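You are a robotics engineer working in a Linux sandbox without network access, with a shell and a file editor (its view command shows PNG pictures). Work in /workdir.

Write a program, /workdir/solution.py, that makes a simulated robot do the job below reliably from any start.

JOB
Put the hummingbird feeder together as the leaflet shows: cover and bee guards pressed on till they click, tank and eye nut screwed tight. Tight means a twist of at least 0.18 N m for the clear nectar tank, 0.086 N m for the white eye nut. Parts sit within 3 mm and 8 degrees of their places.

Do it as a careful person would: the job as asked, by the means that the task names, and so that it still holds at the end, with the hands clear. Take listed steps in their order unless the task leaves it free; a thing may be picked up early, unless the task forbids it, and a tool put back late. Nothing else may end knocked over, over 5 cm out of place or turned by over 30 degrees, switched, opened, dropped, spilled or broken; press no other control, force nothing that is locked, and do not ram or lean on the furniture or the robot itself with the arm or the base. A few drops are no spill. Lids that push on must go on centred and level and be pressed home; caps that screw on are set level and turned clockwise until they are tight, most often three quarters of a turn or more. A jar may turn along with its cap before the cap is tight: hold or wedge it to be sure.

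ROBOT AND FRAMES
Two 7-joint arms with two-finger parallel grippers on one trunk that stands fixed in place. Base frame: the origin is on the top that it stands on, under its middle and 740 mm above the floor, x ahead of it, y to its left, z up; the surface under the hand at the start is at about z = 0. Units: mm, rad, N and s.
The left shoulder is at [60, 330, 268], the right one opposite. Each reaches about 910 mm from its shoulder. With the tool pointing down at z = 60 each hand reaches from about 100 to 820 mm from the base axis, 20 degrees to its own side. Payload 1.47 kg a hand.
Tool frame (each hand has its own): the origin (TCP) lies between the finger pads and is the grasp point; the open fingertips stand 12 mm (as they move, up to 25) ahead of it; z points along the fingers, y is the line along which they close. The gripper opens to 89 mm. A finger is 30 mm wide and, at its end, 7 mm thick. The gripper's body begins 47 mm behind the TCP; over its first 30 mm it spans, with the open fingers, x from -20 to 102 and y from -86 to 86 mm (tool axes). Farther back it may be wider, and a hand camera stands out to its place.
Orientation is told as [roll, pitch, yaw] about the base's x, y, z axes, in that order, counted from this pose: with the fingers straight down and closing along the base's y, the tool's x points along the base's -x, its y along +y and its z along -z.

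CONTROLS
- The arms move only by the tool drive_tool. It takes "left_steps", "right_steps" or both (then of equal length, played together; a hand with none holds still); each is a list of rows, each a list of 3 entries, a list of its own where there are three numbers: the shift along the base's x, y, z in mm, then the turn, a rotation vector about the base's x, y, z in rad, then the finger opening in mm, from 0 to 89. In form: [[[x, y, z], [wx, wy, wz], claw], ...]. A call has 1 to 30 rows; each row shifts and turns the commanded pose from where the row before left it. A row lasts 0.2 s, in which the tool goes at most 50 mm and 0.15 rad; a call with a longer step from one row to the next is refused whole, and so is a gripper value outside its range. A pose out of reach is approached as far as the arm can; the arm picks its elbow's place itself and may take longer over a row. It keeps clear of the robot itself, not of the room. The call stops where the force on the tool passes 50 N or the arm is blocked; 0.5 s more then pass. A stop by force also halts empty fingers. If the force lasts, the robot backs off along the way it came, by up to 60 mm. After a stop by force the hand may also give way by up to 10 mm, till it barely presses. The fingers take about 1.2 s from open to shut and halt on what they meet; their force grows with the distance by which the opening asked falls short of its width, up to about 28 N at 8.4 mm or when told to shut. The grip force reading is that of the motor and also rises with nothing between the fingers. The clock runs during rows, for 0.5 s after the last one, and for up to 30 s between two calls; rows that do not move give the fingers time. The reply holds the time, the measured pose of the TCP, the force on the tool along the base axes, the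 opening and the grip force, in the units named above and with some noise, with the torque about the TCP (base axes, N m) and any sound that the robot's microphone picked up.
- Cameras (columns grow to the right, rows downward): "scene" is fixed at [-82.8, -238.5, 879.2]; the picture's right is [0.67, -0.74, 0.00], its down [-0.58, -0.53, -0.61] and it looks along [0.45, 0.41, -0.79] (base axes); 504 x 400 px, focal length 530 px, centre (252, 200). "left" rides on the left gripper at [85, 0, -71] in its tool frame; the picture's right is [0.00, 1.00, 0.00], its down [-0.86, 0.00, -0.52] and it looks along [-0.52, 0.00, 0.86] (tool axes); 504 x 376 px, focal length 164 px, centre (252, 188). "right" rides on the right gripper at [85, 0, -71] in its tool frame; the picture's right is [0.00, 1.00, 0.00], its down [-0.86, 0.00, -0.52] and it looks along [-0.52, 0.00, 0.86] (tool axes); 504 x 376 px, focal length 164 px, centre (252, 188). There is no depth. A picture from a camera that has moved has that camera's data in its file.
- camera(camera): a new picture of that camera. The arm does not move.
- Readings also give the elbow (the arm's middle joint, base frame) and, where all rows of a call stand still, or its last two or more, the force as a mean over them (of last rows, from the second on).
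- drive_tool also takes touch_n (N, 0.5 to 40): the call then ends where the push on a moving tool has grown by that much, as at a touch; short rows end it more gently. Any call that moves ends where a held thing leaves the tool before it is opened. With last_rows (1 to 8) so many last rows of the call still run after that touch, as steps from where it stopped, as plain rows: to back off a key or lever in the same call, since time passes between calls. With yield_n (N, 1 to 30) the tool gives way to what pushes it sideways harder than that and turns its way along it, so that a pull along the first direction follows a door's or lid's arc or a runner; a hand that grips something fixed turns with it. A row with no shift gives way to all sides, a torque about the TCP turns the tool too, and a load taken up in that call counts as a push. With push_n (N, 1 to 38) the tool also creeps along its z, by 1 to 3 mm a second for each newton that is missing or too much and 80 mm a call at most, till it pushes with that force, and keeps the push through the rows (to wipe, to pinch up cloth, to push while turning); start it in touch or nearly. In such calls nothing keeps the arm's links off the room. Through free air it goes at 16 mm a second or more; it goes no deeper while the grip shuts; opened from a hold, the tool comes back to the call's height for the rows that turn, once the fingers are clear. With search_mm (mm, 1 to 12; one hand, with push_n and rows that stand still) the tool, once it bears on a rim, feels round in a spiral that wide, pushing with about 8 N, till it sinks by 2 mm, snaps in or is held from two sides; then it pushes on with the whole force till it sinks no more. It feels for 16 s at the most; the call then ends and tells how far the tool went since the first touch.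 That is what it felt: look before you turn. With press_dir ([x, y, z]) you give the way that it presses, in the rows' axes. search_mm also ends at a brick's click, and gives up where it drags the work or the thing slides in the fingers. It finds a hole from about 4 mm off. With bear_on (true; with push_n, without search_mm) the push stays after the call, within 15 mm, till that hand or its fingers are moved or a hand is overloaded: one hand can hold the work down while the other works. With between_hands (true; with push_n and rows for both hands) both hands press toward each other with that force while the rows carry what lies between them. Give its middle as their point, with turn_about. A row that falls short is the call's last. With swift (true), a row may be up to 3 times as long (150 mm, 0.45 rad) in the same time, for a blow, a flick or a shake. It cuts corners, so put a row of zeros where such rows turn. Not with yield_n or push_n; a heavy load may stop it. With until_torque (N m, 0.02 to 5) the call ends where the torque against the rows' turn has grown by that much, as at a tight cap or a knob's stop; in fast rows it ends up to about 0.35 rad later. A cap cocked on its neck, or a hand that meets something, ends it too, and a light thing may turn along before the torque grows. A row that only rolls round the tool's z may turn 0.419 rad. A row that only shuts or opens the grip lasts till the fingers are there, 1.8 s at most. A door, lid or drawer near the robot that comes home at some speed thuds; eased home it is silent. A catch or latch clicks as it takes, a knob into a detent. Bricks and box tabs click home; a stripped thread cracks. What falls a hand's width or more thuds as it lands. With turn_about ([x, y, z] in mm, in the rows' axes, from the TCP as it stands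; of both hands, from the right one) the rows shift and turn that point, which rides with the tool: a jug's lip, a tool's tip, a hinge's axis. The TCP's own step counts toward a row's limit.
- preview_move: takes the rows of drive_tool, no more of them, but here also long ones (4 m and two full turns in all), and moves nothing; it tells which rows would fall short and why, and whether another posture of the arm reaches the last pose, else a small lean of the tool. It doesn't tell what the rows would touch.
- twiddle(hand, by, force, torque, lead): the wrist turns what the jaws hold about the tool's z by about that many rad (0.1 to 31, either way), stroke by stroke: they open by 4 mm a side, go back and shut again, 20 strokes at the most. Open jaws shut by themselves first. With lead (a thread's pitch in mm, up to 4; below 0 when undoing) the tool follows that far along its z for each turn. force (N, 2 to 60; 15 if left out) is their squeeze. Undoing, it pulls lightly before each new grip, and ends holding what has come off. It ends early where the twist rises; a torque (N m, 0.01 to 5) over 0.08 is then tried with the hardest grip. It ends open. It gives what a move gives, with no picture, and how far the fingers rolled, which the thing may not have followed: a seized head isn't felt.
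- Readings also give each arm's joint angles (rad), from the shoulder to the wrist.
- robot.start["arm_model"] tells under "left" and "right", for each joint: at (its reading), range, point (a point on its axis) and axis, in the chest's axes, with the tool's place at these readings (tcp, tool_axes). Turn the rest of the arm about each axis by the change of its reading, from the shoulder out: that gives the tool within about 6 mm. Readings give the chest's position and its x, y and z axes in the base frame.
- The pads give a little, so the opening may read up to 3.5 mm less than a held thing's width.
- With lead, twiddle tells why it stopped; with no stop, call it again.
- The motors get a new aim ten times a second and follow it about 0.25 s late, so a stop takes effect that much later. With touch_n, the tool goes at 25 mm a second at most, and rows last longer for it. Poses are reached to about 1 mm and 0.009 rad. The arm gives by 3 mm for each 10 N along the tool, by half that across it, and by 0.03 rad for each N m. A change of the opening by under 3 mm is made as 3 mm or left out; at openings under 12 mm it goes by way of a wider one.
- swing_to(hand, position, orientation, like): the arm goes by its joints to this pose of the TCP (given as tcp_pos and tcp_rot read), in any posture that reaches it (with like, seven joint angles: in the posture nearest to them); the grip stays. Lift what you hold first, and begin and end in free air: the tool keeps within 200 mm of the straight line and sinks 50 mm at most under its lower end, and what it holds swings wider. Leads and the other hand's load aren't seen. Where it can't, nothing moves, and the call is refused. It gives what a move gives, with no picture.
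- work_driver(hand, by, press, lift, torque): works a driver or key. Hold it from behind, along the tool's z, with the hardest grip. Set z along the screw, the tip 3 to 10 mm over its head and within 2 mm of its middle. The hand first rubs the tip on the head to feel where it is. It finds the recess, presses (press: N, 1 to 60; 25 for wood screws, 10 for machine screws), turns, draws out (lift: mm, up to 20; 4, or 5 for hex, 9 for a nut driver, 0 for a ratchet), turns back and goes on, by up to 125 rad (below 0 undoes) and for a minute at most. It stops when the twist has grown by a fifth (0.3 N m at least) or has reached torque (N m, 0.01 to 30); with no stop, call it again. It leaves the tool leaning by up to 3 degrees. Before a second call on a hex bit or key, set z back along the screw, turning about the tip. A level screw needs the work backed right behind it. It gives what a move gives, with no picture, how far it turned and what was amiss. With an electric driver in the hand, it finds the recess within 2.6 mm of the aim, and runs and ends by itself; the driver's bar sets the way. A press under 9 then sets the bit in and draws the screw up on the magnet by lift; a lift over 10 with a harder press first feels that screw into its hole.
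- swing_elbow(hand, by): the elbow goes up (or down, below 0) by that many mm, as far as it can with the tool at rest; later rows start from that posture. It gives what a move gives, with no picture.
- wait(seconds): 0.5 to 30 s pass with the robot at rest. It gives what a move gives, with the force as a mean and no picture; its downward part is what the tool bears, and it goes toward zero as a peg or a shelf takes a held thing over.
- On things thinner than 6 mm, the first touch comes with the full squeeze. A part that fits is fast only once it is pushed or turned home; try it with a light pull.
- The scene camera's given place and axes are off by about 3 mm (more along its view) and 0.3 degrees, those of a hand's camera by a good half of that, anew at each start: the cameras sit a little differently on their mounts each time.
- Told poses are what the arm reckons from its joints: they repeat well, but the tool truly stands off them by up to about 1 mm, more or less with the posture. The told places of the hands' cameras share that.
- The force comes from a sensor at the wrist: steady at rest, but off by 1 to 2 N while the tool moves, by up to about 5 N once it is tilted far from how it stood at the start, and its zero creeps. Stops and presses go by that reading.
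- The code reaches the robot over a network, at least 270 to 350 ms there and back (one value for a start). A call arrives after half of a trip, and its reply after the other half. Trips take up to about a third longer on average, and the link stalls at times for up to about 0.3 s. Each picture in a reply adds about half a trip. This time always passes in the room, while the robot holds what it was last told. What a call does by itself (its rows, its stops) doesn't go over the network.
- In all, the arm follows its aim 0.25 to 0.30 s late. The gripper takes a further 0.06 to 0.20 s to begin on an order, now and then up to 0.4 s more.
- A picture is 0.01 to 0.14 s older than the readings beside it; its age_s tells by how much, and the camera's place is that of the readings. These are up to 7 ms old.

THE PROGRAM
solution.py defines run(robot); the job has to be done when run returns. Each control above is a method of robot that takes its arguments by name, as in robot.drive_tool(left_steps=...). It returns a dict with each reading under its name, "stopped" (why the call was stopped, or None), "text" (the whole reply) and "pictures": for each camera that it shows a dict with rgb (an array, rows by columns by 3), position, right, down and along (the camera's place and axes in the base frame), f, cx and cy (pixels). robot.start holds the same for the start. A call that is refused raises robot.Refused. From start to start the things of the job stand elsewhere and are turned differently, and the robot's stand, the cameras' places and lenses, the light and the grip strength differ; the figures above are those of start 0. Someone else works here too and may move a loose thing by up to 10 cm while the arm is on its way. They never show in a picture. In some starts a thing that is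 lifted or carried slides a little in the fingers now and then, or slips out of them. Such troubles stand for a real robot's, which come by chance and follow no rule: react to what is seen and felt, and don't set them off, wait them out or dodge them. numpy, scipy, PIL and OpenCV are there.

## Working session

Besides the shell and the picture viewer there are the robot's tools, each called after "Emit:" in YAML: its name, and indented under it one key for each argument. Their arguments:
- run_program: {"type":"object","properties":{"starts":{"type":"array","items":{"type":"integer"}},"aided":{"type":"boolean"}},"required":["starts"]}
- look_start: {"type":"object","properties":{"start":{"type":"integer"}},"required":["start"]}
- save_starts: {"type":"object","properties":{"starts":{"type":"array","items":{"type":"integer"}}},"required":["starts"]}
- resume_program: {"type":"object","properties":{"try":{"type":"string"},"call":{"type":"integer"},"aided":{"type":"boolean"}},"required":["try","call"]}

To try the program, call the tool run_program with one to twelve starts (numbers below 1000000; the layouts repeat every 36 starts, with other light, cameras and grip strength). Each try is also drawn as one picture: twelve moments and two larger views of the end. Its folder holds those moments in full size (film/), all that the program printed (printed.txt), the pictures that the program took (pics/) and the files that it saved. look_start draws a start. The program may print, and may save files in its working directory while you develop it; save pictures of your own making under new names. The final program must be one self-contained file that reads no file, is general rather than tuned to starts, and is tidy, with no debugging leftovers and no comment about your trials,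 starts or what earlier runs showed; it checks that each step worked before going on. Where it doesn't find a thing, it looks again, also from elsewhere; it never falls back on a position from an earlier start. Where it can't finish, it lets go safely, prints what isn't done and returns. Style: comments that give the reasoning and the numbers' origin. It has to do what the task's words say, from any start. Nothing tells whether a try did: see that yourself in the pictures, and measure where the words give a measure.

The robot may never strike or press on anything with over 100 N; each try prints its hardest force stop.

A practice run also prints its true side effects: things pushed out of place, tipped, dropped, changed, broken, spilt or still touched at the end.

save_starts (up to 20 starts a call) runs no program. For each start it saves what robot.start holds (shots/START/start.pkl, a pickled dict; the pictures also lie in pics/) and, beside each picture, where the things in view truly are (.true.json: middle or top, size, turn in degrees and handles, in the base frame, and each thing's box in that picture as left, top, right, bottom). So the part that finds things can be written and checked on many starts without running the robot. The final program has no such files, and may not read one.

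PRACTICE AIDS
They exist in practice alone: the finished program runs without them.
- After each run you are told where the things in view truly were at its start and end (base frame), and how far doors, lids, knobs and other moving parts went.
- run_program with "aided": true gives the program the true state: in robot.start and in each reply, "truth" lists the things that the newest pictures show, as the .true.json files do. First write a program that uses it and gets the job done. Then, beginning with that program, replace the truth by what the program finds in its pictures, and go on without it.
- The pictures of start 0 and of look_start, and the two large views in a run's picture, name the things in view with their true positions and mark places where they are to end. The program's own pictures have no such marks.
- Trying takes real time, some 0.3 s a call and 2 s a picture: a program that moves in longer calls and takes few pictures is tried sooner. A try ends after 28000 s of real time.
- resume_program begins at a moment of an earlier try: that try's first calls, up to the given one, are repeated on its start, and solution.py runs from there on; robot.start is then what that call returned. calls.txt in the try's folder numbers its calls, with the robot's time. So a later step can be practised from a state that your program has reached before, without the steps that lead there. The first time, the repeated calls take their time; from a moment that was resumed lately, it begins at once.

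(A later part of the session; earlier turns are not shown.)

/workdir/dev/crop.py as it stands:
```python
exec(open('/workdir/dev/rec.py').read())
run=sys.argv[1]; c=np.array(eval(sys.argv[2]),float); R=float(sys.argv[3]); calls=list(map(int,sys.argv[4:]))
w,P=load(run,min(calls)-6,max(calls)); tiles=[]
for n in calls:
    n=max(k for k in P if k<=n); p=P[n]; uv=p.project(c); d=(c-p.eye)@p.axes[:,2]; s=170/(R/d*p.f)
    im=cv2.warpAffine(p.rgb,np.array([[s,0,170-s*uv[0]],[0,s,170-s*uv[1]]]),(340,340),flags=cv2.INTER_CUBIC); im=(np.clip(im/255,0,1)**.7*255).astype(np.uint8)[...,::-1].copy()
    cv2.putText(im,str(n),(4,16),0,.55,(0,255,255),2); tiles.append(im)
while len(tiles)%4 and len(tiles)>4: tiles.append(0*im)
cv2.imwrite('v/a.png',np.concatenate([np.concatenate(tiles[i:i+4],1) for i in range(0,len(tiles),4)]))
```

```bash
cd /workdir; cat src/60_plan.py
```

```text
# ======================================================================================
# Planning: what is in the way, how to get past it and how to take hold of a part
# ======================================================================================

FAR = 40.0          # gaps wider than this are not worked out
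ROOMY = np.array([14.0, 20.0])      # the gaps that the hand and the arm keep on their way
RAILING = 240.0     # the railing and its posts stand about 260 mm behind the leaflet's foot
# The leaflet stands like a tent; this is its front and back.
TENT = Kind("leaflet", "paper", LEAFLET.solids + [box(150, 215, -210, 210, 0, 262)], 1, (0, 0, 0), [])


class Room:
    """All that one arm, its hand and its load have to keep clear of. fixed: the rest of the robot."""

    def __init__(self, arm, fixed, things, leaflet):
        self.arm, self.fixed, self.leaflet = arm, fixed, leaflet
        self.things = list(things) + [Thing(FOOT, pose(arm.shoulder * (1, side, 0))) for side in (1, -1)]
        if leaflet is not None:
            self.things.append(Thing(TENT, leaflet))
        self.middles = np.array([t.middle for t in self.things]).reshape(-1, 3)
        self.radii = np.array([t.kind.radius for t in self.things])

    def behind(self, points):
        """How far the points are from the railing."""
        return np.inf if self.leaflet is None else RAILING - apply(inv(self.leaflet), points)[..., 0]

    def gap(self, X, boxes):
        """The distance between boxes at pose X and the things or the railing."""
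        to_local = inv(X)
        gap = min(FAR, np.min(self.behind(apply(X, box_corners(boxes)))))
        near = box_distances(boxes, apply(to_local, self.middles)) < self.radii + FAR
        for k in np.nonzero(near.any(0))[0]:
            thing = self.things[k]
            cloud = apply(to_local @ thing.X, thing.kind.cloud)
            # The leaflet is measured less well than the parts, and its points lie farther apart.
            gap = min(gap, box_distances(boxes[near[:, k]], cloud).min() - 10 * (thing.kind is TENT))
        return float(gap)

    def hand_gap(self, T, opening, shut_to=None):
        """As gap, for the hand. Its body is known less exactly than its fingers, by 4 mm."""
        boxes = hand_boxes(opening, shut_to)
        boxes[-len(HAND_BOXES):] += (-4, 4) * 3
        return self.gap(T, boxes) if lowest(T, boxes) > 0.5 else -np.inf

    def arm_gap(self, T, opening, load=None):
        """The narrowest gap that the arm leaves to the robot and the room when its tool is at T.
        The elbow may stand a little otherwise than planned, so things are given 15 mm more."""
        q = self.arm.posture(T)
        if q is None:
            return -np.inf
        balls = self.arm.balls(q)
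        links = balls[(LINK_OF >= 2) & (LINK_OF < 5)][2:]       # the first two sit on the shoulder
        gaps = [(links[:, 2] - links[:, 3]).min() - 15, (self.behind(links[:, :3]) - links[:, 3]).min(),
                ball_gaps(balls, balls)[CAN_MEET].min(),
                ball_gaps(balls[(LINK_OF >= 2) & (LINK_OF <= 5)], self.fixed).min()]
        for k in np.nonzero((ball_gaps(links, np.c_[self.middles, self.radii]) < FAR + 15).any(0))[0]:
            cloud = apply(self.things[k].X, self.things[k].kind.cloud)
            gaps.append(ball_gaps(links, np.c_[cloud, np.zeros(len(cloud))]).min() - 15)
        # The robot keeps its fingers 8 mm farther off. Low on a foot's front, FOOT is more exact.
        body = np.r_[self.fixed, balls[LINK_OF <= 2]]
        body = body[(body[:, 2] > 100) | (body[:, 0] < 20)]
        shapes = [(T, finger_boxes(opening), 8)] + ([] if load is None else [(T @ inv(load.G), load.kind.box, 0)])
        for X, boxes, more in shapes:
            gaps.append((box_distances(boxes, apply(inv(X), body[:, :3])) - body[:, 3]).min() - more)
        return float(min(gaps))

    def gaps(self, T, opening, load=None):
        """The gaps of the hand, with what it holds, and of the arm."""
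        gap = self.hand_gap(T, opening)
        if load is not None:
            X = T @ inv(load.G)
            gap = min(gap, self.gap(X, load.kind.box), apply(X, load.kind.hull)[:, 2].min() + 2)
        return np.clip((gap, self.arm_gap(T, opening, load)), -10, FAR)

    def allows(self, T, opening, load=None):
        return bool((self.gaps(T, opening, load) >= ROOMY).all())


def span(a, b):
    """About how far any point of the hand goes between two polar poses (see Arm.polar)."""
    d = b - a
    return norm(d[:3] * ((a[1] + b[1]) / 2, 1, 1)) + 120 * abs(d[0] + d[3]) + 200 * norm(d[4:])


class Router:
    """Finds free ways from the tool pose start (in posture q) to goal, as lists of polar poses.
    A straight line between those is an arc about the shoulder, so it neither crosses the arm's
    foot nor winds up the last joint."""

    def __init__(self, room, start, q, goal, opening, load):
        self.room, self.arm, self.hand = room, room.arm, (opening, load)
        self.ends = [self.arm.polar(T, q if planned is None else planned)
                     for T, planned in ((T, self.arm.posture(T)) for T in (start, goal))]
        self.at_ends = [room.gaps(T, opening, load) for T in (start, goal)]
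        self.wanted = ROOMY

    def reach(self, a, b):
        """The last free pose on the line from a to b. The way's ends may lie close to things;
        from there on the gaps have to widen by 1 mm in 20."""
        length, done, step = span(a, b), 0.0, 8.0
        while done < length:
            v = a + (b - a) * min(1.0, (done + step) / length)
            least = np.min([self.wanted] + [gaps - 2 + 0.05 * span(v, end)
                                            for gaps, end in zip(self.at_ends, self.ends)], 0)
            gaps = self.room.gaps(self.arm.pose_at(*v), *self.hand)
            if (gaps < least).any():
                return a + (b - a) * done / length
            done, step = done + step, max(gaps.min(), 8.0)
        return b

    def free(self, *way):
        return all(self.reach(a, b) is b for a, b in zip(way, way[1:]))

    def climb(self, end, z):
        """The way from one end to height z: straight up, or first back along the fingers."""
        T = self.arm.pose_at(*end)
        for by in (0, 70, 150):
            via = self.arm.polar(backed(T, by))
            via[3] = end[3] + wrap(via[3] - end[3])
            way = [end, via, np.r_[via[:2], max(z, via[2]), via[3:]]]
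            if self.free(*way):
                return way
        return None

    def plain_ways(self):
        """Straight if it is near, else up, over and down, the lowest first."""
        a, b = self.ends
        if norm((b - a)[:3] * (a[1], 1, 1)) < 130 and self.free(a, b):
            yield [a, b]
        for z in max(a[2], b[2]) + np.array([0, 30, 70, 120, 180, 260]):
            first = self.climb(a, z)
            last = first and self.climb(b, z)
            if last and self.free(first[-1], last[-1]):
                yield first + last[::-1]

    def any_way(self, random):
        """Grows a tree of free lines from each end, toward random poses, till the two meet."""
        azimuths = sorted(end[0] for end in self.ends)
        low = np.array([azimuths[0] - 0.7, 150, 50, -2.5, -0.5, -0.5])
        high = np.array([azimuths[1] + 0.7, 650, 480, 2.5, 0.5, 0.5])
        trees = [[[end]] for end in self.ends]      # each branch is the whole way from its root

        def grow(tree, aim, loose):
            branch = min(tree, key=lambda way: span(way[-1], aim))
            aim = np.where(loose, aim, branch[-1]) if not loose.all() else aim
            tip = self.reach(branch[-1], aim)
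            if tip is aim or span(branch[-1], tip) > 15:
                tree.append(branch + [tip])
                return tip
            return None

        for k in range(500):
            tip = grow(trees[k % 2], random.uniform(low, high), random.random(6) < 0.6)
            if tip is not None and grow(trees[1 - k % 2], tip, np.ones(6, bool)) is tip:
                way, short = trees[0][-1] + trees[1][-1][-2::-1], [0]
                while short[-1] < len(way) - 1:     # leave out the corners that aren't needed
                    at = short[-1]
                    short.append(next((n for n in range(len(way) - 1, at + 1, -1)
                                       if self.free(way[at], way[n])), at + 1))
                return [way[n] for n in short]
        return None

    def ways(self):
        """The ways to try, each as a list of legs and each leg as a list of tool poses."""
        def found():
            yield from itertools.islice(self.plain_ways(), 3)
            for seed, more in enumerate((0, 12, 25)):
                self.wanted = ROOMY + (0, more)
                way = self.any_way(np.random.default_rng(seed))
                if way is None:
                    return
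                yield way

        for way in found():
            legs = [np.linspace(a, b, 1 + math.ceil(span(a, b) / 45))[1:]
                    for a, b in zip(way, way[1:]) if span(a, b) > 0.01]
            yield [[self.arm.pose_at(*v) for v in leg] for leg in legs or [way[-1:]]]


def lowest(T, boxes):
    return float((box_corners(boxes) @ T[2, :3]).min() + T[2, 3])


def backed(T, by):
    """The tool's pose T drawn back along its fingers."""
    return shifted(T, -by * T[:3, 2])


def open_for(width):
    """The opening that leaves 6 mm on each side of a part."""
    return min(89.0, width + 12)


class Grasps:
    """All ways to hold one kind of part: each grip, from each side in steps of 7.5 degrees, at
    several places on the pads. G is the tool's pose in the part's frame."""

    made = {}

    @classmethod
    def of(cls, kind):
        if kind not in cls.made:
            cls.made[kind] = cls(kind)
        return cls.made[kind]

    def __init__(self, kind):
        self.kind, self.checked = kind, {}
        rows = []
        ways = itertools.product(kind.grips, (1, -1), np.arange(48) * PI / 24)
        for (middle, axis, width, reach, cost), sign, angle in ways:
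            y = sign * unit(axis)
            z = rot(y * angle) @ (-EZ if abs(y[2]) < 0.5 else EX)
            R = np.c_[np.cross(y, z), y, z]
            # The pad covers the grip by 4 mm at least; its middle, back from the tip, holds best.
            edge = 11 + reach
            for across, depth in itertools.product((0, -5, 5, -9, 9, -edge, edge),
                                                   (4 - reach, 5, 7, 10, 15)):
                G = pose(np.array(middle) - R @ (across, 0, tip_z(width) - depth), R)
                rows.append((G, width, cost + (across / 12) ** 2 + 0.12 * max(0, 10 - depth)
                             + 0.004 * depth))
        self.G, self.width, self.cost = (np.array(x) for x in zip(*rows))
        self.tips = np.array([tip_z(w) for w in self.width])

    def fits(self, k):
        if k not in self.checked:
            self.checked[k] = clasps(self.kind, self.G[k], self.width[k])
        return self.checked[k]


def clasps(kind, G, width):
    """Whether nothing but the pads' faces touches the part when the hand holds it at G."""
    gaps = box_distances(hand_boxes(open_for(width), width + 3), apply(inv(G), kind.cloud)).min(1)
    return gaps.min() > 0.6


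def lean_of(T):
    """The angle between the fingers and straight down."""
    return np.arccos(np.clip(-T[..., 2, 2], -1, 1))


LIFT = 22.0             # takes the tank out of its block
MAX_LEAN = 58 * DEG     # beyond it the wrist comes down to the table
# The room that a hand needs to stand a lying nut up, in the nut's frame.
BEYOND_EYE = np.array([(-60.0, 60, -250, 250, 40, 210)])


class Seat:
    """A place in the feeder. entry: the height over it at which the part comes free.
    lean: how far the hand may lean there. screwed: the part is turned about the tool's axis."""

    def __init__(self, kind, X, entry, lean=25 * DEG, screwed=False, twins=True):
        self.X, self.entry, self.lean, self.screwed = X, entry, lean, screwed
        self.poses = [X @ S for S in (kind.spins(24) if twins else [np.eye(4)])]

    def bound(self, grasps):
        """For each grasp, the least that it can cost here."""
        lean = lean_of(grasps.G)
        usable = lean < self.lean
        if self.screwed:
            usable = (lean < DEG) & (np.linalg.norm(grasps.G[:, :2, 3], axis=1) < 0.1)
        return np.where(usable, (lean / (20 * DEG)) ** 2, np.inf)

    def options(self, G, width):
        """(Cost beyond the bound, the part's pose) for a hand that holds the part at G."""
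        return [(0.0, X) for X in self.poses]


class Spot:
    """A place on the table, where the part is to lie with direction d pointing down."""

    entry, screwed = 12.0, False

    def __init__(self, kind, d, xy):
        self.kind, self.xy = kind, xy
        self.lie = kind.lie_of(kind.lying(d, 0, xy))[0]
        self.downs = np.array([S[:3, :3] @ d for S in kind.spins(24)])

    def lean(self, G):
        """How far a hand that holds the part at G has to lean for it to lie so."""
        return math.acos(min(1.0, (self.downs @ G[:3, 2]).max()))

    def bound(self, grasps):
        lean = np.arccos(np.clip((grasps.G[:, :3, 2] @ self.downs.T).max(1), -1, 1))
        return (np.minimum(lean, MAX_LEAN) / (50 * DEG)) ** 2 + np.maximum(lean - MAX_LEAN, 0) * 2

    def options(self, G, width):
        """Where the hand can't turn a small part all the way, it lets go where the part will
        topple the rest, and a little over the table if the fingers would reach it first."""
        kind, small = self.kind, self.kind.radius < 35
        lie = self.downs[(self.downs @ G[:3, 2]).argmax()]
        lean, axis = angle_between(lie, G[:3, 2]), unit(np.cross(lie, G[:3, 2]))
        boxes, least = hand_boxes(open_for(width), width), max(0.0, lean - MAX_LEAN)
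        best = (np.inf, None, None)
        for short in np.arange(least, min(lean, 86 * DEG) + 1e-6, 4 * DEG):
            d, beyond = (rot(axis * a) @ lie for a in (short, short + 10 * DEG))
            if short > 0 and not (small and kind.falls_to(beyond) == self.lie):
                break
            drop = max(0.0, 2.0 - lowest(kind.lying(d, 0, self.xy) @ G, boxes))
            cost = 2 * (short - least) + drop * (1.5 if kind is NUT else 0.25)  # a nut is top-heavy
            if drop <= (15 if small else 0) and cost < best[0]:
                best = (cost, d, drop)
        cost, d, drop = best
        return [] if d is None else [(cost, shifted(kind.lying(d, k * PI / 12, self.xy), drop * EZ))
                                     for k in range(24)]


class Plan:
    """With which hand and grasp a part is taken (tool poses: pick, lifted) and where it is let go."""

    def __init__(self, cost, hand, G, width, poses, rest, goal):
        self.cost, self.hand, self.G, self.width = cost, hand, G, width
        (self.pick, self.lifted), self.rest, self.goal = poses, rest, goal


class Planner:
    """Searches the grasps of one part with one hand, from the most promising on.
    least: the narrowest gap that the fingers may leave to other things."""

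    def __init__(self, room, hand, kind, least=1.0):
        self.room, self.hand, self.kind, self.arm, self.least = room, hand, kind, room.arm, least
        self.reached, self.checks = {}, 0

    def arm_cost(self, poses):
        """The cost of the postures for poses, kept for others within a few mm and degrees."""
        key = np.round(np.array(poses)[:, :3, 1:] * (15, 15, 1 / 25)).astype(int).tobytes()
        if key not in self.reached:
            cost = 0.0
            for T in poses:
                q = self.arm.posture(T)
                if q is None:
                    cost = np.inf
                    break
                # Near a joint's end, stretched, or with a straight wrist, it moves less surely.
                cost = max(cost, 0.1 * (q[6] / 2.9) ** 2 + 0.8 * (q[6] / 2.9) ** 10
                           + 4 * max(0, q[3] - 2.9) + 2 * max(0, 1.1 - q[3])
                           + 2 * abs(q[4]) * max(0, 0.5 - abs(q[5])))
            self.reached[key] = cost
        return self.reached[key]

    def hand_cost(self, poses, width):
        """The cost of narrow gaps at these poses."""
        self.checks += 1
        cost = 0.0
        for T in poses:
            gap = self.room.hand_gap(T, open_for(width), width)
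            arm_gap = self.room.arm_gap(T, open_for(width)) if gap >= self.least else 0
            if arm_gap < 3:
                return np.inf
            cost = max(cost, 0.12 * (4 - gap), 0.07 * (25 - arm_gap))
        return cost

    def pick_cost(self, T, width):
        """The cost of the gaps when a part is taken at T, and the pose to which it is lifted:
        straight up, or back along the fingers where something overhangs them."""
        cost = self.hand_cost([T], width)
        for more, lifted in ((0, shifted(T, LIFT * EZ)), (0.3, backed(T, LIFT / math.cos(lean_of(T))))):
            more += self.hand_cost([lifted], width) if cost < np.inf else np.inf
            if more < np.inf:
                return max(cost, more), lifted
        return np.inf, None

    def touches(self, point):
        """(Cost, tool pose) for the ways to set the lowest edge of the shut fingertips on a point."""
        tips = np.array([(x, y, tip_z(0)) for x in (-15, 15) for y in (-7, 7)])
        for lean, a, roll in itertools.product((0.15, 0.4, 0.65, 0.9), np.arange(12) * PI / 6, range(4)):
            R = rot(lean * level(a)) @ down(a + roll * PI / 2)
            T = pose(point - R @ tips[np.argsort(tips @ R[2])[:2]].mean(0), R)
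            cost = lean ** 2 + self.arm_cost([T])
            if cost < np.inf:
                cost += self.hand_cost([T, shifted(T, 20 * EZ)], 0)
            if cost < np.inf:
                yield cost, T

    def best_rest(self, goal, G, width, below=np.inf, like=None):
        """The cheapest pose in which to leave the part at the goal: (cost, pose). It costs a
        little to differ from the pose like."""
        ranked = []
        for k, (cost, X) in enumerate(goal.options(G, width)):
            T = X @ G
            cost += self.arm_cost([T, shifted(T, (goal.entry + 45) * EZ)])
            if like is not None:
                cost += 0.5 * norm(rotvec(inv(like) @ X)) + 0.01 * norm((X - like)[:3, 3])
            if goal.screwed:        # wound up for a long first stroke
                cost += 0.3 * abs(self.arm.polar(T)[3] - 2.2)
            elif isinstance(goal, Spot) and self.kind.fold == 1:
                # Left crosswise, it can be taken again with the hand either way round.
                cost += 0.3 * abs(math.cos(self.arm.polar(T)[3]))
            elif isinstance(goal, Spot) and self.kind is NUT and goal.lie > 0:
                cost += 1.5 * (self.room.gap(X, BEYOND_EYE) < 0)
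            ranked.append((cost, k, X))
        best = (below, None)
        for cost, _, X in sorted(ranked):
            if cost >= best[0]:
                break
            cost += self.hand_cost([X @ G, shifted(X @ G, goal.entry * EZ)], width)
            if cost < best[0]:
                best = (cost, X)
        return best if best[1] is not None else (np.inf, None)

    def plan(self, X, goals, barred=()):
        """The cheapest plan from pose X to one of the goals (all of one type), or None.
        barred: tool poses at which the part is not to be taken again."""
        grasps, best = Grasps.of(self.kind), None
        picks = np.array([X @ S for S in self.kind.spins(24)])[:, None] @ grasps.G
        up = picks[..., 2, :]
        tips = (up[..., 3] + up[..., 2] * grasps.tips - 15 * np.abs(up[..., 0])
                - (grasps.width / 2 + 13) * np.abs(up[..., 1]))
        lean = lean_of(picks)
        bounds = np.where((lean < MAX_LEAN) & (tips > 1.4),
                          (lean / (50 * DEG)) ** 2 + 0.15 * np.maximum(0, 2.5 - tips), np.inf)
        fixed = grasps.cost + goals[0].bound(grasps)
        total = fixed + bounds.min(0)
        for k in np.argsort(total):
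            below = np.inf if best is None else best.cost - 0.03
            if total[k] >= below or self.checks > (6000 if best is None else 800):
                break
            if not grasps.fits(k):
                continue
            G, width = grasps.G[k], grasps.width[k]
            ranked = sorted((bounds[v, k] + self.arm_cost([T, backed(T, 70)]), v)
                            for v, T in enumerate(picks[:, k]) if bounds[v, k] < np.inf)
            if fixed[k] + ranked[0][0] >= below:
                continue
            cost, pick = below - fixed[k], None
            for least, v in ranked:
                T = picks[v, k]
                if least < cost and all(norm(rotvec(inv(B) @ T)) > 0.3 or norm((B - T)[:3, 3]) > 20 for B in barred):
                    more, lifted = self.pick_cost(T, width)
                    if least + more < cost:
                        cost, pick = least + more, (T, lifted)
            if pick is None:
                continue
            for goal in goals:
                below = np.inf if best is None else best.cost
                more, rest = self.best_rest(goal, G, width, below - fixed[k] - cost)
                if rest is not None:
                    best = Plan(fixed[k] + cost + more, self.hand, G, width, pick, rest, goal)
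        return best
```

```bash
cd /workdir; python3 dev/crop.py 037_start34 "(164,314,14)" 120 939 952; cp v/a.png v/b.png; python3 dev/crop.py 037_start8 "(113,205,14)" 120 784 794; cat src/20_parts.py
```

```text
# ======================================================================================
# The parts. Their dimensions come from fitting these shapes to close-up pictures.
# A part's z axis points up as it sits in the finished feeder.
# ======================================================================================

class Kind:
    """One kind of thing: its shape, how it can lie and where it can be gripped.

    fold: the order of its symmetry about z (0: round). lies: for each way it can lie, the
    direction in it that then points down; the first is the one it is best fitted from. grips:
    (middle, closing axis, width, how far the face reaches beyond its middle, cost), without their
    symmetric twins. creases: whether its inner edges are crisp enough to be measured. glare: the
    width of a shiny floor in it, which mirrors the room instead of showing its colour. bore: the
    radius of a hole in its underside that looks dark.
    """

    def __init__(self, name, colour, solids, fold, weight_at, lies, grips=(), count=1,
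                 creases=True, glare=0.0, bore=0.0):
        self.name, self.colour, self.fold, self.count = name, colour, fold, count
        self.solids, self.mesh, self.creases, self.glare = solids, Mesh(solids), creases, glare
        self.weight_at, self.bore = np.array(weight_at, float), bore
        corners = self.mesh.corners
        self.hull = corners[ConvexHull(corners).vertices]
        self.middle = (corners.min(0) + corners.max(0)) / 2
        if fold != 1:
            self.middle[:2] = 0
        self.radius = float(np.linalg.norm(corners - self.middle, axis=1).max())
        self.cell = self.radius / (12 if self.radius < 40 else 22)      # of its outline templates
        self.fine = self.mesh.cloud(0.7 * self.cell)
        self.cloud = self.mesh.cloud(max(2.0, self.radius / 22))        # for collision checks
        self.lies = [unit(d) for d in lies]
        self.grips, self.falls = grips, {}
        self.box = np.c_[corners.min(0), corners.max(0)].reshape(1, 6)

    def settle(self, d):
        """Set down with direction d lowest, it topples till its weight can sink no further."""
        d, step = unit(d), 0.04
        arms = self.hull - self.weight_at
        ring = np.arange(36) * PI / 18
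        while step > 1e-3:
            u = unit(np.cross(d, EY if abs(d[1]) < 0.9 else EX))
            near = d * math.cos(step) + math.sin(step) * (np.outer(np.cos(ring), u)
                                                          + np.outer(np.sin(ring), np.cross(d, u)))
            heights = (arms @ near.T).max(0)
            if heights.min() < (arms @ d).max() - 1e-3:
                d = near[heights.argmin()]
            else:
                step /= 2
        return d

    def falls_to(self, d):
        """The index of the way of lying that it topples into from there (None: another)."""
        key = tuple(np.round(d, 2))
        if key not in self.falls:
            lie, off = self.lie_of(self.lying(self.settle(d), 0, (0, 0)))
            self.falls[key] = lie if off < 10 * DEG else None
        return self.falls[key]

    def lying(self, d, yaw, xy):
        """Its pose on the table with direction d pointing down and its middle over xy."""
        R = rot(EZ * yaw) @ rot(align(d, -EZ))
        return pose(np.r_[np.asarray(xy)[:2] - (R @ self.middle)[:2], (self.hull @ d).max()], R)

    def spins(self, steps):
        """The turns about its own z that leave it looking the same."""
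        n = self.fold or steps
        return [spin(EZ, 2 * PI * k / n) for k in range(n)]

    def turn_between(self, X, Y):
        """The angle by which two of its poses differ to the eye."""
        if self.fold == 0:
            return angle_between(X[:3, 2], Y[:3, 2])
        return min(norm(rotvec(inv(X) @ Y @ S)) for S in self.spins(1))

    def lie_of(self, X):
        """The index of the way of lying nearest to pose X, and the angle to it."""
        d = -X[2, :3]
        if self.fold == 0:
            errors = [abs(angle_between(d, EZ) - angle_between(e, EZ)) for e in self.lies]
        else:
            errors = [min(angle_between(d, S[:3, :3] @ e) for S in self.spins(1))
                      for e in self.lies]
        return int(np.argmin(errors)), min(errors)


def fourfold(*solids):
    return [apply(spin(EZ, k * PI / 2), s) for k in range(4) for s in solids]


def holed(outer, inner, z0, z1):
    return np.array([np.c_[ring, np.full(len(ring), z)]
                     for ring, z in ((inner, z0), (outer, z0), (outer, z1), (inner, z1))])


def petal():
    a = np.arange(12) * PI / 6
    return prism(np.c_[11.8 + 5.4 * np.cos(a), 6.1 * np.sin(a)], 7.8, 10.4)


def holder_block():
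    ring = np.array([level(PI / 4 + k * PI / 8)[:2] for k in range(16)])
    return holed(34 * ring / np.abs(ring).max(1)[:, None], 17 * ring, 0, 22)


DECK, COLLAR_TOP, TUBE_TOP = 12.0, 30.0, 31.0       # heights on the cover
TUBE_AT, SOCKET_AT = 46.0, 75.0                     # radii on the cover
COVER_SEAT = 16.0                                   # the cover's height once it has clicked
TANK_TOP, STEM_TOP = 122.0, 170.0                   # heights on the tank, from its mouth
UPRIGHT, UPTURNED, ON_SIDE = (0, 0, -1), (0, 0, 1), (1, 0, 0)

BASIN = Kind("basin", "red",
             [lathe([(0, 0), (59, 0), (61.4, 24), (59.2, 24), (56.8, 2.5), (0, 2.5)], 48)],
             0, (0, 0, 7), [UPRIGHT], [((0, 60, 20), EY, 4.0, 0, 0)])
COVER = Kind("cover", "red",
             [lathe([(0, 0), (65.6, 0), (65.6, DECK), (21, DECK), (21, COLLAR_TOP),
                     (17.1, COLLAR_TOP), (17.1, DECK), (0, DECK)], 48)]
             + fourfold(holed(rectangle(62, 83, -8, 8),
                              rectangle(SOCKET_AT - 3.6, SOCKET_AT + 3.6, -3.6, 3.6), 0, DECK + 0.1),
                        lathe([(0, 9), (4.2, 9), (4.2, 28.5), (1.7, TUBE_TOP), (0, TUBE_TOP)], 12)
                        + TUBE_AT * EX),
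             4, (0, 0, 11), [UPRIGHT], [((0, 0, 24), level(k * PI / 8), 42.0, 0, 0) for k in range(4)])
# The cover clicked onto the basin, in the cover's frame.
BOWL = Kind("covered basin", "red", COVER.solids + [BASIN.solids[0] - COVER_SEAT * EZ],
            4, (0, 0, 0), [UPRIGHT], COVER.grips)
PERCH = Kind("perch", "green",
             [box(-6.3, 6.3, -6.3, 6.3, 0, 13.6),
              square_lathe([(0, -11.6), (2.4, -11.6), (3.2, -10.8), (3.2, 1), (0, 1)]),
              box(5, 33, -2.45, 2.45, 0.3, 4.2),
              apply(pose((33, 0, 2.4), rot(EX * PI / 2)),
                    lathe([(0, -20), (2.6, -20), (2.6, 20), (0, 20)], 12))],
             1, (8.4, 0, 4),
             [(0.355, 0, -0.935), (0.3, 0, 0.954), (-0.35, 0.937, 0), (-0.35, -0.937, 0),
              (-0.32, 0.885, -0.34), (-0.32, -0.885, -0.34)],
             [((0, 0, 7.5), EY, 13.0, 3, 0), ((0, 0, 10), EX, 13.0, 2, 0.6),
              ((33, 14, 2.4), EX, 5.2, 0, 1.0), ((33, -14, 2.4), EX, 5.2, 0, 1.0)],
             count=4, creases=False)
# Five petals: one pad bears on a petal's tip, the other on the two petals opposite.
FLOWER = Kind("flower", "white",
              [lathe([(4.7, 0), (8.1, 0), (8.1, 11.2), (4.7, 11.2)], 20)]
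              + [apply(spin(EZ, k * 2 * PI / 5), petal()) for k in range(5)],
              5, (0, 0, 7.0), [UPRIGHT, UPTURNED],
              [((1, 0, 9), EX, 32.4, 0, 0), ((0, 0, 2), EX, 16.2, 1, 0.5),
               ((1, -3, 9), level(18 * DEG), 33.4, 0, 1.5)], count=4)
GUARD = Kind("bee guard", "yellow",
             [lathe([(0, 0), (7.9, 0), (7.9, 10.7), (6.3, 10.8), (5.3, 13.5), (1.5, 15.6),
                     (0, 15.6)], 20)],
             0, (0, 0, 6), [UPRIGHT, ON_SIDE, UPTURNED],
             [((0, 0, 7), EY, 16.0, 1, 0), ((0, 0, 10), EY, 16.0, 1, 1.0)],
             count=4, creases=False, bore=4.6)
TANK = Kind("tank", "white",
            [lathe([(0, 0), (15.8, 0), (15.8, 21.6), (26.8, 35.5), (26.8, 110), (25.2, 116),
                    (20.8, 120.4), (14.8, TANK_TOP), (4, TANK_TOP), (4, STEM_TOP - 1.5),
                    (2.5, STEM_TOP), (0, STEM_TOP)], 32)],
            0, (0, 0, 70), [UPRIGHT, ON_SIDE],
            [((0, 0, z), EY, 54.0, 0, abs(z - 70) / 100) for z in (70, 90, 108)], creases=False)
HAT = Kind("rain hat", "red",
           [lathe([(4.1, 14), (12, 14), (59, 0), (61.8, 0), (61.8, 2), (12, 17.1), (12, 30),
                   (4.1, 30)], 48)],
           0, (0, 0, 10), [UPRIGHT], [((0, 0, 27), EY, 24.0, 0, 0)])
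MOAT = Kind("ant moat", "green",
            [lathe([(4.25, 0), (20, 0), (23, 20), (21.2, 20), (18.5, 2.5), (8, 2.5), (8, 22),
                    (4.25, 22)], 32)],
            0, (0, 0, 8), [UPRIGHT, UPTURNED, (0.99, 0, -0.15)], [((0, 0, 18), EY, 46.0, 0, 0), ((0, 0, 6), EY, 43.0, 0, 1.0)],
            glare=14.0)
NUT = Kind("eye nut", "white",
           [lathe([(3.9, 0), (11.1, 0), (11.1, 14.3), (8.7, 16.3), (0, 16.3), (0, 10), (3.9, 10)], 24),
            apply(pose((0, 0, 28), rot(EX * PI / 2)),
                  lathe([(6.9, -4.1), (14.7, -4.1), (14.7, 4.1), (6.9, 4.1)], 24))],
           2, (0, 0, 17), [UPRIGHT, (0, 0.974, 0.225), (0.992, 0, -0.128)],
           [((0, 0, 36), EY, 8.2, 0, 0), ((0, 0, 28), EX, 29.4, 0.5, 0.3),
            ((0, 0, 7), EX, 22.2, 2, 0)])
PARTS = [BASIN, COVER, PERCH, FLOWER, GUARD, TANK, HAT, MOAT, NUT]

# The wooden holders and the leaflet are only in the way.
BLOCK = Kind("wooden block", "wood", [holder_block()], 4, (0, 0, 10), [UPRIGHT])
BAR = Kind("wooden bar", "wood", [box(-135, 135, -20, 20, 0, 18)], 2, (0, 0, 9), [UPRIGHT])
KINDS = PARTS + [BLOCK, BAR]
# An A3 sheet leaning back by 30 degrees; x points from its foot to its back.
LEAFLET_FACE = pose((0, 0, 4), rot(EY * 30 * DEG))
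LEAFLET = Kind("leaflet", "paper", [apply(LEAFLET_FACE, box(0, 3, -210, 210, 0, 298))],
               1, (75, 0, 130), [], creases=False)


class Thing:
    """One thing on the table. seat: its pose on the cover, once it has been fitted."""

    def __init__(self, kind, X):
        self.kind, self.X, self.seat = kind, X, None
        self.rating, self.range = 0.0, np.inf
        self.moved = False      # whether the robot has put it where it lies

    @property
    def middle(self):
        return apply(self.X, self.kind.middle)
```

```bash
cd /workdir; cat src/30_robot.py src/50_rig.py src/70_move.py
```

```text
# ======================================================================================
# The shapes of the hand and the arm
# ======================================================================================

HANDS = ("left", "right")


def other(hand):
    return HANDS[1 - HANDS.index(hand)]


def tip_z(opening):
    """How far the fingertips stand ahead of the TCP: each swings on a 55 mm parallel link."""
    return 12 + math.sqrt(55 ** 2 - (35.5 - (89 - opening) / 2) ** 2) - 42


# Boxes (x0, x1, y0, y1, z0, z1) measured with the other hand's camera. In the tool frame: the
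# palm, the body, the wrist, the cable box, the camera and its stalk.
HAND_BOXES = np.array([(-27, 31, -51, 51, -80, -47), (-37, 37, -51, 51, -150, -80),
                       (-42, 42, -42, 42, -290, -150), (-60, -30, -18, 18, -122, -78),
                       (72, 108, -15, 15, -98, -62), (30, 80, -8, 8, -128, -82)], float)
# From a pad's face and tip: the tip, the pad and the two parts of the linkage.
FINGER_BOXES = np.array([(-15, 15, 0, 7, -10, 0), (-15, 15, 0, 13, -44, -10),
                         (-15, 15, 0, 28, -56, -40), (-9, 9, 0, 51, -100, -52)], float)


def finger_boxes(opening, shut_to=None):
    """The boxes of both fingers; with shut_to, all that they sweep while they shut that far."""
    inner = opening if shut_to is None else shut_to
    tips = [tip_z(o) for o in np.linspace(inner, opening, 4)]
    one = FINGER_BOXES + (0, 0, inner / 2, opening / 2, min(tips), max(tips))
    return np.r_[one, one[:, [0, 1, 3, 2, 4, 5]] * (1, 1, -1, -1, 1, 1)]


def hand_boxes(opening, shut_to=None):
    return np.r_[finger_boxes(opening, shut_to), HAND_BOXES]


def box_corners(boxes):
    return np.concatenate([boxes[:, c] for c in itertools.product((0, 1), (2, 3), (4, 5))])


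def box_distances(boxes, points):
    """The distance of each point (columns) from each box (rows); below 0 inside it."""
    p, b = points.T.astype(np.float32), boxes.astype(np.float32)[..., None]
    x, y, z = (np.maximum(b[:, 2 * k] - p[k], p[k] - b[:, 2 * k + 1]) for k in range(3))
    inside = np.minimum(np.maximum(np.maximum(x, y), z), 0)
    return np.sqrt(np.maximum(x, 0) ** 2 + np.maximum(y, 0) ** 2 + np.maximum(z, 0) ** 2) + inside


def segment_distances(a, b, points):
    t = np.clip((points - a) @ (b - a) / max(float((b - a) @ (b - a)), 1e-9), 0, 1)
    return np.linalg.norm(points - a - t[:, None] * (b - a), axis=1)


def about_y(a):
    c, s, o = np.cos(a), np.sin(a), np.zeros_like(a)
    return np.stack([c, o, s, o, o + 1, o, -s, o, c], -1).reshape(np.shape(a) + (3, 3))


def about_z(a):
    c, s, o = np.cos(a), np.sin(a), np.zeros_like(a)
    return np.stack([c, -s, o, s, c, o, o, o, o + 1], -1).reshape(np.shape(a) + (3, 3))


def mirrored(*balls):
    return np.array([(x, side * y, z, r) for x, y, z, r in balls for side in (1, -1)[:1 + (y > 0)]], float)


def placed(T, balls):
    return np.c_[apply(T, balls[:, :3]), balls[:, 3]]


# The links as balls (x, y, z, radius) in their own frames: foot, shoulder, upper arm, forearm,
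# wrist, hand and open fingers. They are fitted to where preview_move says that the robot would meet itself,
# which they foretell within 8 mm.
LINKS = [mirrored((0, 0, 0, 72), (13, 0, 68, 65), (7, 0, 140, 59), (-70, 0, 35, 40)),
         mirrored((0, 0, -74, 64), (21, 0, 0, 47), (-7, 83, 3, 53)),
         mirrored((-30, 52, 86, 68), (-11, 0, 161, 72), (20, 0, 230, 58), (52, 30, 293, 60)),
         mirrored((-60, 0, 50, 58), (-77, 0, 110, 50), (-77, 0, 170, 45), (-78, 15, 215, 38),
                  (-83, 38, 258, 38), (-78, 25, 300, 36), (-78, 40, 341, 39)),
         mirrored((15, 19, 5, 52), (-40, 40, 0, 40)),
         mirrored((0, 0, -116, 51), (92, 0, -83, 21), (-27, 0, -90, 36), (0, 0, -172, 45),
                  (0, 0, -228, 38)),
         mirrored((0, 44, -3, 23), (0, 72, -64, 16))]
LINK_OF = np.repeat(np.arange(len(LINKS)), [len(balls) for balls in LINKS])
# Which of them can meet: the foot, the shoulder and the upper arm, any link past their next.
CAN_MEET = (LINK_OF <= 2) & (LINK_OF[:, None] >= LINK_OF + 2) & (LINK_OF[:, None] <= 5)
# The robot keeps its fingers out of a drum round each arm's foot; they may reach in under it.
FOOT = Kind("arm's foot", None, [lathe([(0, 0), (66, 0), (66, 33), (83, 33), (83, 105), (0, 105)], 48)],
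            0, (0, 0, 0), [])
# The stand of the overhead camera between the arms.
MAST = np.r_[[(3, 0, 27, 44), (-18, 0, 45, 41), (-7, 0, 87, 30)],
             np.linspace((-13, 0, 125, 21), (-84, 0, 450, 24), 12),
             np.linspace((-88, 0, 480, 31), (-110, 0, 750, 35), 7)]
CAMERA = np.array([85.0, 0, -71])       # in the tool's frame


def with_cables(balls):
    """An arm's balls, widened to take in all that shows of it in a picture."""
    return balls + np.outer(LINK_OF > 0, (0, 0, 0, 16))


def ball_gaps(a, b):
    return np.linalg.norm(a[:, None, :3] - b[:, :3], axis=2) - a[:, None, 3] - b[:, 3]


class Arm:
    """The kinematics of one arm. With all joints at 0 it points straight up; joints 1, 3, 5
    and 7 then turn about z and the others about y. The links are those of arm_model."""

    UPPER = np.array([52.5, 0, 293.0])      # shoulder to elbow
    FORE = np.array([-77.5, 0, 342.5])      # elbow to wrist
    HAND = np.array([-76.0, 0, 246.8])      # wrist to TCP

    def __init__(self, start, hand):
        model = start["arm_model"][hand]
        self.shoulder = np.array(start["chest position"]) + model["point"][0]
        self.limits = np.array(model["range"])
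        mirror = np.sign(model["axis"][0][2])       # the left arm's joints count the other way
        self.signs = np.array([mirror, 1, mirror, 1, mirror, 1, mirror])
        self.side = np.sign(self.shoulder[1])

    def frames(self, q):
        """The poses of the LINKS at the joint readings q."""
        q = np.asarray(q, float) * self.signs
        R1 = about_z(q[0])
        R3 = R1 @ about_y(q[1]) @ about_z(q[2])
        R4 = R3 @ about_y(q[3])
        R6 = R4 @ about_z(q[4]) @ about_y(q[5])
        elbow = self.shoulder + R3 @ self.UPPER
        wrist = elbow + R4 @ self.FORE
        tool = pose(wrist + R6 @ self.HAND, R6 @ about_z(q[6] + PI))
        return [pose(self.shoulder * (1, 1, 0)), pose(self.shoulder, R1), pose(self.shoulder, R3),
                pose(elbow, R4), pose(wrist, R6), tool, tool]

    def balls(self, q):
        return np.concatenate([placed(T, balls) for T, balls in zip(self.frames(q), LINKS)])

    def postures(self, T):
        """All postures that reach T, the last joint taken in steps of 3 degrees.

        That joint fixes the wrist's place, its distance fixes the elbow's bend, and the forearm
        must be square to the sixth axis. Gives joint readings, elbows and wrists."""
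        q7 = np.tile(np.arange(-PI, PI, 3 * DEG), 2)
        branch = np.repeat([1.0, -1.0], len(q7) // 2)
        R6 = T[:3, :3] @ about_z(-q7 - PI)
        wrist = T[:3, 3] - R6 @ self.HAND
        d = wrist - self.shoulder
        span = np.linalg.norm(d, axis=1)
        d /= span[:, None]
        a, b = norm(self.UPPER), norm(self.FORE)
        bend = (span ** 2 - a * a - b * b) / (2 * a * b)
        q4 = (math.atan2(*self.UPPER[::2]) - math.atan2(*self.FORE[::2])
              + np.arccos(np.clip(bend, -1, 1)))
        in_plane = self.UPPER + about_y(q4) @ self.FORE
        lean = np.arctan2(in_plane[:, 0], in_plane[:, 2])
        y6 = R6[:, :, 1]
        along = (d * y6).sum(1)
        e1 = y6 - along[:, None] * d
        size = np.maximum(np.linalg.norm(e1, axis=1), 1e-9)
        e1 /= size[:, None]
        k = -along / size / np.tan(q4 - lean)
        ok = (np.abs(bend) < 1) & (np.abs(k) < 1)
        u = k[:, None] * e1 + (branch * np.sqrt(np.maximum(1 - k * k, 0)))[:, None] * np.cross(d, e1)
        y3, z3 = np.cross(d, u), np.cos(lean)[:, None] * d - np.sin(lean)[:, None] * u
        y3, z3, R6, q4, q7, wrist = (x[ok] for x in (y3, z3, R6, q4, q7, wrist))
        R3 = np.stack([np.cross(y3, z3), y3, z3], 2)
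        rest = np.swapaxes(R3 @ about_y(q4), 1, 2) @ R6
        q = np.stack([np.arctan2(z3[:, 1], z3[:, 0]), np.arccos(np.clip(z3[:, 2], -1, 1)),
                      np.arctan2(R3[:, 2, 1], -R3[:, 2, 0]), q4,
                      np.arctan2(-rest[:, 0, 1], rest[:, 1, 1]),
                      np.arctan2(-rest[:, 2, 0], rest[:, 2, 2]), q7], 1)
        twin = q * (1, -1, 1, 1, 1, 1, 1) + (PI, 0, PI, 0, 0, 0, 0)      # the shoulder's other way
        q = np.r_[q, twin]
        q[:, [0, 2]] = wrap(q[:, [0, 2]])
        q *= self.signs
        ok = ((q > self.limits[:, 0] + 0.01) & (q < self.limits[:, 1] - 0.01))[:, :6].all(1)
        elbow = self.shoulder + R3 @ self.UPPER
        return q[ok], np.r_[elbow, elbow][ok], np.r_[wrist, wrist][ok]

    def swivel(self, elbow, wrist):
        """How far the elbow is swung out of the upright plane through shoulder and wrist."""
        d, v = wrist - self.shoulder, elbow - self.shoulder
        side = np.cross(d, EZ)
        up = np.cross(side, d) / np.linalg.norm(d, axis=-1, keepdims=True)
        return np.abs(np.arctan2((v * side).sum(-1), (v * up).sum(-1)))

    def is_up(self, q, within):
        """Whether it is in one of the postures that posture() gives, but for so much swivel."""
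        elbow, wrist = (T[:3, 3] for T in self.frames(q)[3:5])
        return self.swivel(elbow, wrist) < within and max(abs(q[2]), abs(q[4])) < 1.9

    def posture(self, T):
        """The elbow-up posture that reaches T with room left in all joints, or None.

        The arm moves its joints as little as it can, so it stays in this family of postures,
        in which its links are well above the hand."""
        q, elbow, wrist = self.postures(T)
        swivel = self.swivel(elbow, wrist)
        ok = ((swivel < 15 * DEG) & (np.abs(q[:, 2]) < PI / 2) & (q[:, 3] > 0.75) & (q[:, 3] < 3.06)
              & (np.abs(q[:, 4]) < 1.5))
        if not ok.any():
            return None
        q = q[ok][np.hypot(swivel[ok], 0.25 * q[ok, 4]).argmin()]
        return q if abs(q[6]) < 2.9 else None

    def polar(self, T, q=None):
        """T as seen from the shoulder: azimuth, radius, height, roll (0: the camera outward) and
        lean (2). The roll is wound as the last joint is in posture q."""
        p = T[:3, 3] - self.shoulder
        R = rot(-EZ * heading(p)) @ T[:3, :3]
        lean = align(-EZ, R[:, 2])
        wound = 0.0 if q is None else -self.signs[6] * q[6]
        roll = wound + wrap(heading(rot(-lean) @ R[:, 0]) - wound)
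        return np.array([heading(p), norm(p[:2]), T[2, 3], roll, lean[0], lean[1]])

    def pose_at(self, azimuth, radius, z, roll=0.0, lean_x=0.0, lean_y=0.0):
        return pose(self.shoulder * (1, 1, 0) + radius * level(azimuth) + z * EZ,
                    rot(EZ * azimuth) @ rot((lean_x, lean_y, 0)) @ down(roll + PI))


# ======================================================================================
# The robot's controls
# ======================================================================================

ROW_MM, ROW_RAD, ROWS = 48.0, 0.145, 30      # just under drive_tool's limits


class Rig:
    """Sends calls to the robot and keeps the newest readings."""

    def __init__(self, robot):
        self.robot, self.reply = robot, dict(robot.start)
        self.arms = {hand: Arm(robot.start, hand) for hand in HANDS}
        self.mounts = {hand: np.zeros(6) for hand in HANDS}
        self.asked = {hand: float(robot.start[hand + "_opening"]) for hand in HANDS}
        self.sounds = []

    def call(self, control, **arguments):
        self.reply.update(getattr(self.robot, control)(**arguments))
        self.sounds += re.findall(r"heard: (.*)", self.reply["text"])
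        return self.reply

    def read(self, hand, name):
        return np.array(self.reply[hand + "_" + name], float)

    def tool(self, hand):
        return pose(self.read(hand, "tcp_pos"),
                    Rotation.from_euler("xyz", self.read(hand, "tcp_rot")).as_matrix() @ DOWN)

    def joints(self, hand):
        return self.read(hand, "joint angles")

    def opening(self, hand):
        return float(self.read(hand, "opening"))

    def shapes(self, hand=None):
        """The robot as balls, without the hand that looks."""
        return np.concatenate([MAST] + [with_cables(arm.balls(self.joints(h)))[(LINK_OF < 5) | (h != hand)]
                                        for h, arm in self.arms.items()])

    def picture(self, hand, shot=None):
        shot = shot or self.call("camera", camera=hand)["pictures"][hand]
        return Picture(shot, self.shapes(hand), self.tool(hand), self.opening(hand), self.mounts[hand])

    def rows(self, hand, poses, mm=ROW_MM, rad=ROW_RAD, start=None):
        """The rows that lead through the poses, from start or else from the measured pose."""
        out, at = [], self.tool(hand) if start is None else start
        for T in poses:
            shift, turn = T[:3, 3] - at[:3, 3], rotvec(T[:3, :3] @ at[:3, :3].T)
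            n = max(1, math.ceil(norm(shift) / mm), math.ceil(norm(turn) / rad))
            out += [[(shift / n).tolist(), (turn / n).tolist(), self.asked[hand]]] * n
            at = T
        return out

    def slide(self, hand, by, count):
        return [[(np.asarray(by, float) / count).tolist(), [0, 0, 0], self.asked[hand]] for _ in range(count)]

    def still(self, hand, count):
        return self.slide(hand, (0, 0, 0), count)

    def in_reach(self, hand, rows):
        try:
            return "fall short" not in self.call("preview_move", **{hand + "_steps": rows})["text"]
        except self.robot.Refused:
            return False

    def play(self, hand, rows, **options):
        """Runs rows; gives the reason if they were stopped."""
        for first in range(0, len(rows), ROWS):
            stopped = self.call("drive_tool", **{hand + "_steps": rows[first:first + ROWS]},
                                **options)["stopped"]
            if stopped:
                return stopped
        return None

    def drive(self, hand, poses, mm=ROW_MM, rad=ROW_RAD, **options):
        return self.play(hand, self.rows(hand, poses, mm, rad), **options)

    def stand(self, hand, count, **options):
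        return self.play(hand, self.still(hand, count), **options)

    def fingers(self, hand, opening):
        self.asked[hand] = float(np.clip(opening, 0, 89))
        self.stand(hand, 1)

    def settle_at(self, hand, T, within=0.45):
        """A move ends up to 1 mm off, by chance; it is repeated till it ends nearer."""
        for _ in range(4):
            at = self.tool(hand)
            off = (at - T)[:3, 3]
            if norm(off[:2]) < within and abs(off[2]) < 1.2 and norm(rotvec(inv(T) @ at)) < 0.015:
                return
            self.drive(hand, [T])

    def twist(self, hand):
        """The torque about the vertical on the resting tool: the mean of the last reading and a
        new one, each good to 0.01 N m."""
        last = self.read(hand, "ft_torque")[2]
        return float(last + self.call("wait", seconds=0.5)[hand + "_ft_torque"][2]) / 2


# ======================================================================================
# Moving about
# ======================================================================================

class Trouble(Exception):
    """A step has not worked. It may be tried again after a new look."""


class Load:
    """A part in a hand. G: the tool's pose in the part's frame. origin: where it lay."""

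    def __init__(self, hand, kind, G, width, origin):
        self.hand, self.kind, self.G, self.width, self.origin = hand, kind, G, width, origin
        self.slid = False       # whether it has been seen or felt to move between the pads
        self.astray = False     # whether it has moved so far that its pose is unknown
        self.weight = 0.0       # the upward force read just before it was lowered to its seat


HIGH = 350.0        # a tool at this height clears the leaflet (265 mm) and the finished feeder


class Mover:
    """Takes the hands from place to place, one at a time while the other waits aside."""

    def __init__(self, robot):
        self.rig, self.scene = Rig(robot), Scene()
        self.load = None            # the Load while a part is held
        self.aside = set()          # the hands that are parked
        self.bumps = 0              # moves that were stopped by a force
        self.lost = None            # a place where things have to be looked at anew

    def room(self, hand, without=None, now=False):
        """The room with the other arm as it stands now, or else as it will stand once parked."""
        rig, idle = self.rig, other(hand)
        q = rig.joints(idle)
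        if not now and idle not in self.aside:
            q = next((rig.arms[idle].posture(T) for T in self.parking_places(idle)), q)
        return Room(rig.arms[hand], np.r_[MAST, rig.arms[idle].balls(q)],
                    [t for t in self.scene.things if t is not without], self.scene.leaflet)

    def state(self, hand):
        """The opening that the fingers have or are going to, and the hand's load."""
        load = self.load if self.load is not None and self.load.hand == hand else None
        return max(self.rig.asked[hand], self.rig.opening(hand)), load

    def holds(self):
        """The pads give, so the opening may read 3.5 mm less than the part is wide."""
        return self.rig.opening(self.load.hand) > max(self.load.width - 5, 1.2)

    def move(self, hand, poses, **options):
        """A drive that has to arrive."""
        stopped = self.rig.drive(hand, poses, **options)
        self.check_arrival(hand, poses[-1], stopped)

    def check_arrival(self, hand, goal, stopped):
        if self.state(hand)[1] is not None and not self.holds():
            raise Trouble(f"the {self.load.kind.name} has slipped out")
        # The arm may still be on its way, or have been sprung by a push when it set out.
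        for again in (lambda: self.rig.stand(hand, 3), lambda: self.rig.drive(hand, [goal], mm=4)):
            if not stopped and 3 < norm((goal - self.rig.tool(hand))[:3, 3]) < 20:
                stopped = again()
        off = inv(goal) @ self.rig.tool(hand)
        if "force" in (stopped or ""):
            self.bumps, self.lost = self.bumps + 1, self.rig.tool(hand)[:3, 3]
        if stopped or norm(off[:3, 3]) > 4 or norm(rotvec(off)) > 0.06:
            raise Trouble(f"the {hand} hand did not arrive ({stopped or 'out of reach'})")

    def rise(self, hand, z):
        T = self.rig.tool(hand)
        if T[2, 3] < z - 2:
            self.rig.drive(hand, [shifted(T, (z - T[2, 3]) * EZ)])

    def elbow_up(self, hand):
        rig = self.rig
        if not rig.arms[hand].is_up(rig.joints(hand), 24 * DEG):
            rig.call("swing_elbow", hand=hand, by=400)

    def right_posture(self, hand):
        """Brings the arm into the postures that the planning counts on, by its joints if need be.
        Such a swing may sink by 50 mm and stray by 200 mm, so it is made high up."""
        rig, arm = self.rig, self.rig.arms[hand]
        self.elbow_up(hand)
        if arm.is_up(rig.joints(hand), 45 * DEG):
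            return
        azimuth, radius, _, roll, *_ = arm.polar(rig.tool(hand))
        if not self.follow_route(hand, arm.pose_at(azimuth, np.clip(radius, 330, 550), HIGH + 90, roll)):
            self.rise(hand, HIGH + 90)
        room = self.room(hand, now=True)
        poses = [arm.pose_at(arm.side * a * DEG, 380, HIGH + 90) for a in (0, 30, -30, 60)]
        for T in sorted(poses, key=lambda T: -min(room.behind(T[:3, 3]), 250)):
            try:
                rig.call("swing_to", hand=hand, position=T[:3, 3].tolist(), like=arm.posture(T).tolist(),
                         orientation=Rotation.from_matrix(T[:3, :3] @ DOWN).as_euler("xyz").tolist())
                return
            except rig.robot.Refused:
                continue

    def get_ready(self):
        """Lifts both hands and turns their last joints away from the ends of their range."""
        for hand in HANDS:
            self.rise(hand, HIGH)
            arm = self.rig.arms[hand]
            at = arm.polar(self.rig.tool(hand), self.rig.joints(hand))
            self.rig.drive(hand, [arm.pose_at(*at[:3], np.clip(at[3], -1.8, 1.8))])
            self.right_posture(hand)

    def parking_places(self, hand):
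        """High up, and as far from the other arm as the railing allows."""
        arm = self.rig.arms[hand]
        room = Room(arm, MAST, [], self.scene.leaflet)
        for azimuth, radius in itertools.product((60, 85, 110, 135, 35, 15, 0, -15), (400, 330, 270)):
            T = arm.pose_at(arm.side * azimuth * DEG, radius, HIGH)
            if room.allows(T, 89.0):
                yield T

    def step_aside(self, hand):
        if hand not in self.aside:
            self.right_posture(hand)
            if any(self.follow_route(hand, T) for T in itertools.islice(self.parking_places(hand), 5)):
                self.aside.add(hand)

    def visit(self, hand, goal, opening=None):
        """Takes a hand to a pose, where empty fingers get that opening; False if there is no way."""
        self.step_aside(other(hand))
        self.aside.discard(hand)
        self.right_posture(hand)
        opening = opening if self.state(hand)[1] is None else None
        if self.follow_route(hand, goal, opening):
            return True
        # A hand that seems to be inside something is so only by a mistake; it feels its way up.
        at = self.rig.tool(hand)
        if at[2, 3] > 200 or self.room(hand, now=True).gaps(at, *self.state(hand))[0] > -5:
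            return False
        self.rig.drive(hand, [shifted(at, 150 * EZ)], mm=5, touch_n=4)
        return self.follow_route(hand, goal, opening)

    def can_look_from(self, room, hand, T):
        """Empty fingers are opened wide for a picture."""
        opening, load = self.state(hand)
        return room.allows(T, 89.0 if load is None else opening, load)

    def travel(self, hand, goal):
        if not self.visit(hand, goal):
            raise Trouble(f"there is no free way for the {hand} hand")

    def follow_route(self, hand, goal, opening=None):
        """Takes the first free way that the robot's own preview passes; False if there is none."""
        rig = self.rig
        router = Router(self.room(hand, now=True), rig.tool(hand), rig.joints(hand), goal, *self.state(hand))
        for legs in router.ways():
            stride = max(2, math.ceil(sum(map(len, legs)) / (ROWS - len(legs))))
            rows = rig.rows(hand, [T for leg in legs for T in leg[::-stride][::-1]], np.inf, np.inf)
            if len(rows) > 1 and not rig.in_reach(hand, rows):
                continue
            rows, at = [], None
            for leg in legs:        # a still row at each corner keeps the arm from cutting it
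                rows += rig.still(hand, int(at is not None)) + rig.rows(hand, leg, start=at)
                at = leg[-1]
            if opening not in (None, rig.asked[hand]):
                rig.asked[hand] = opening
                rows += rig.still(hand, 1)
            self.check_arrival(hand, goal, rig.play(hand, rows))
            self.elbow_up(hand)
            return True
        return False
```

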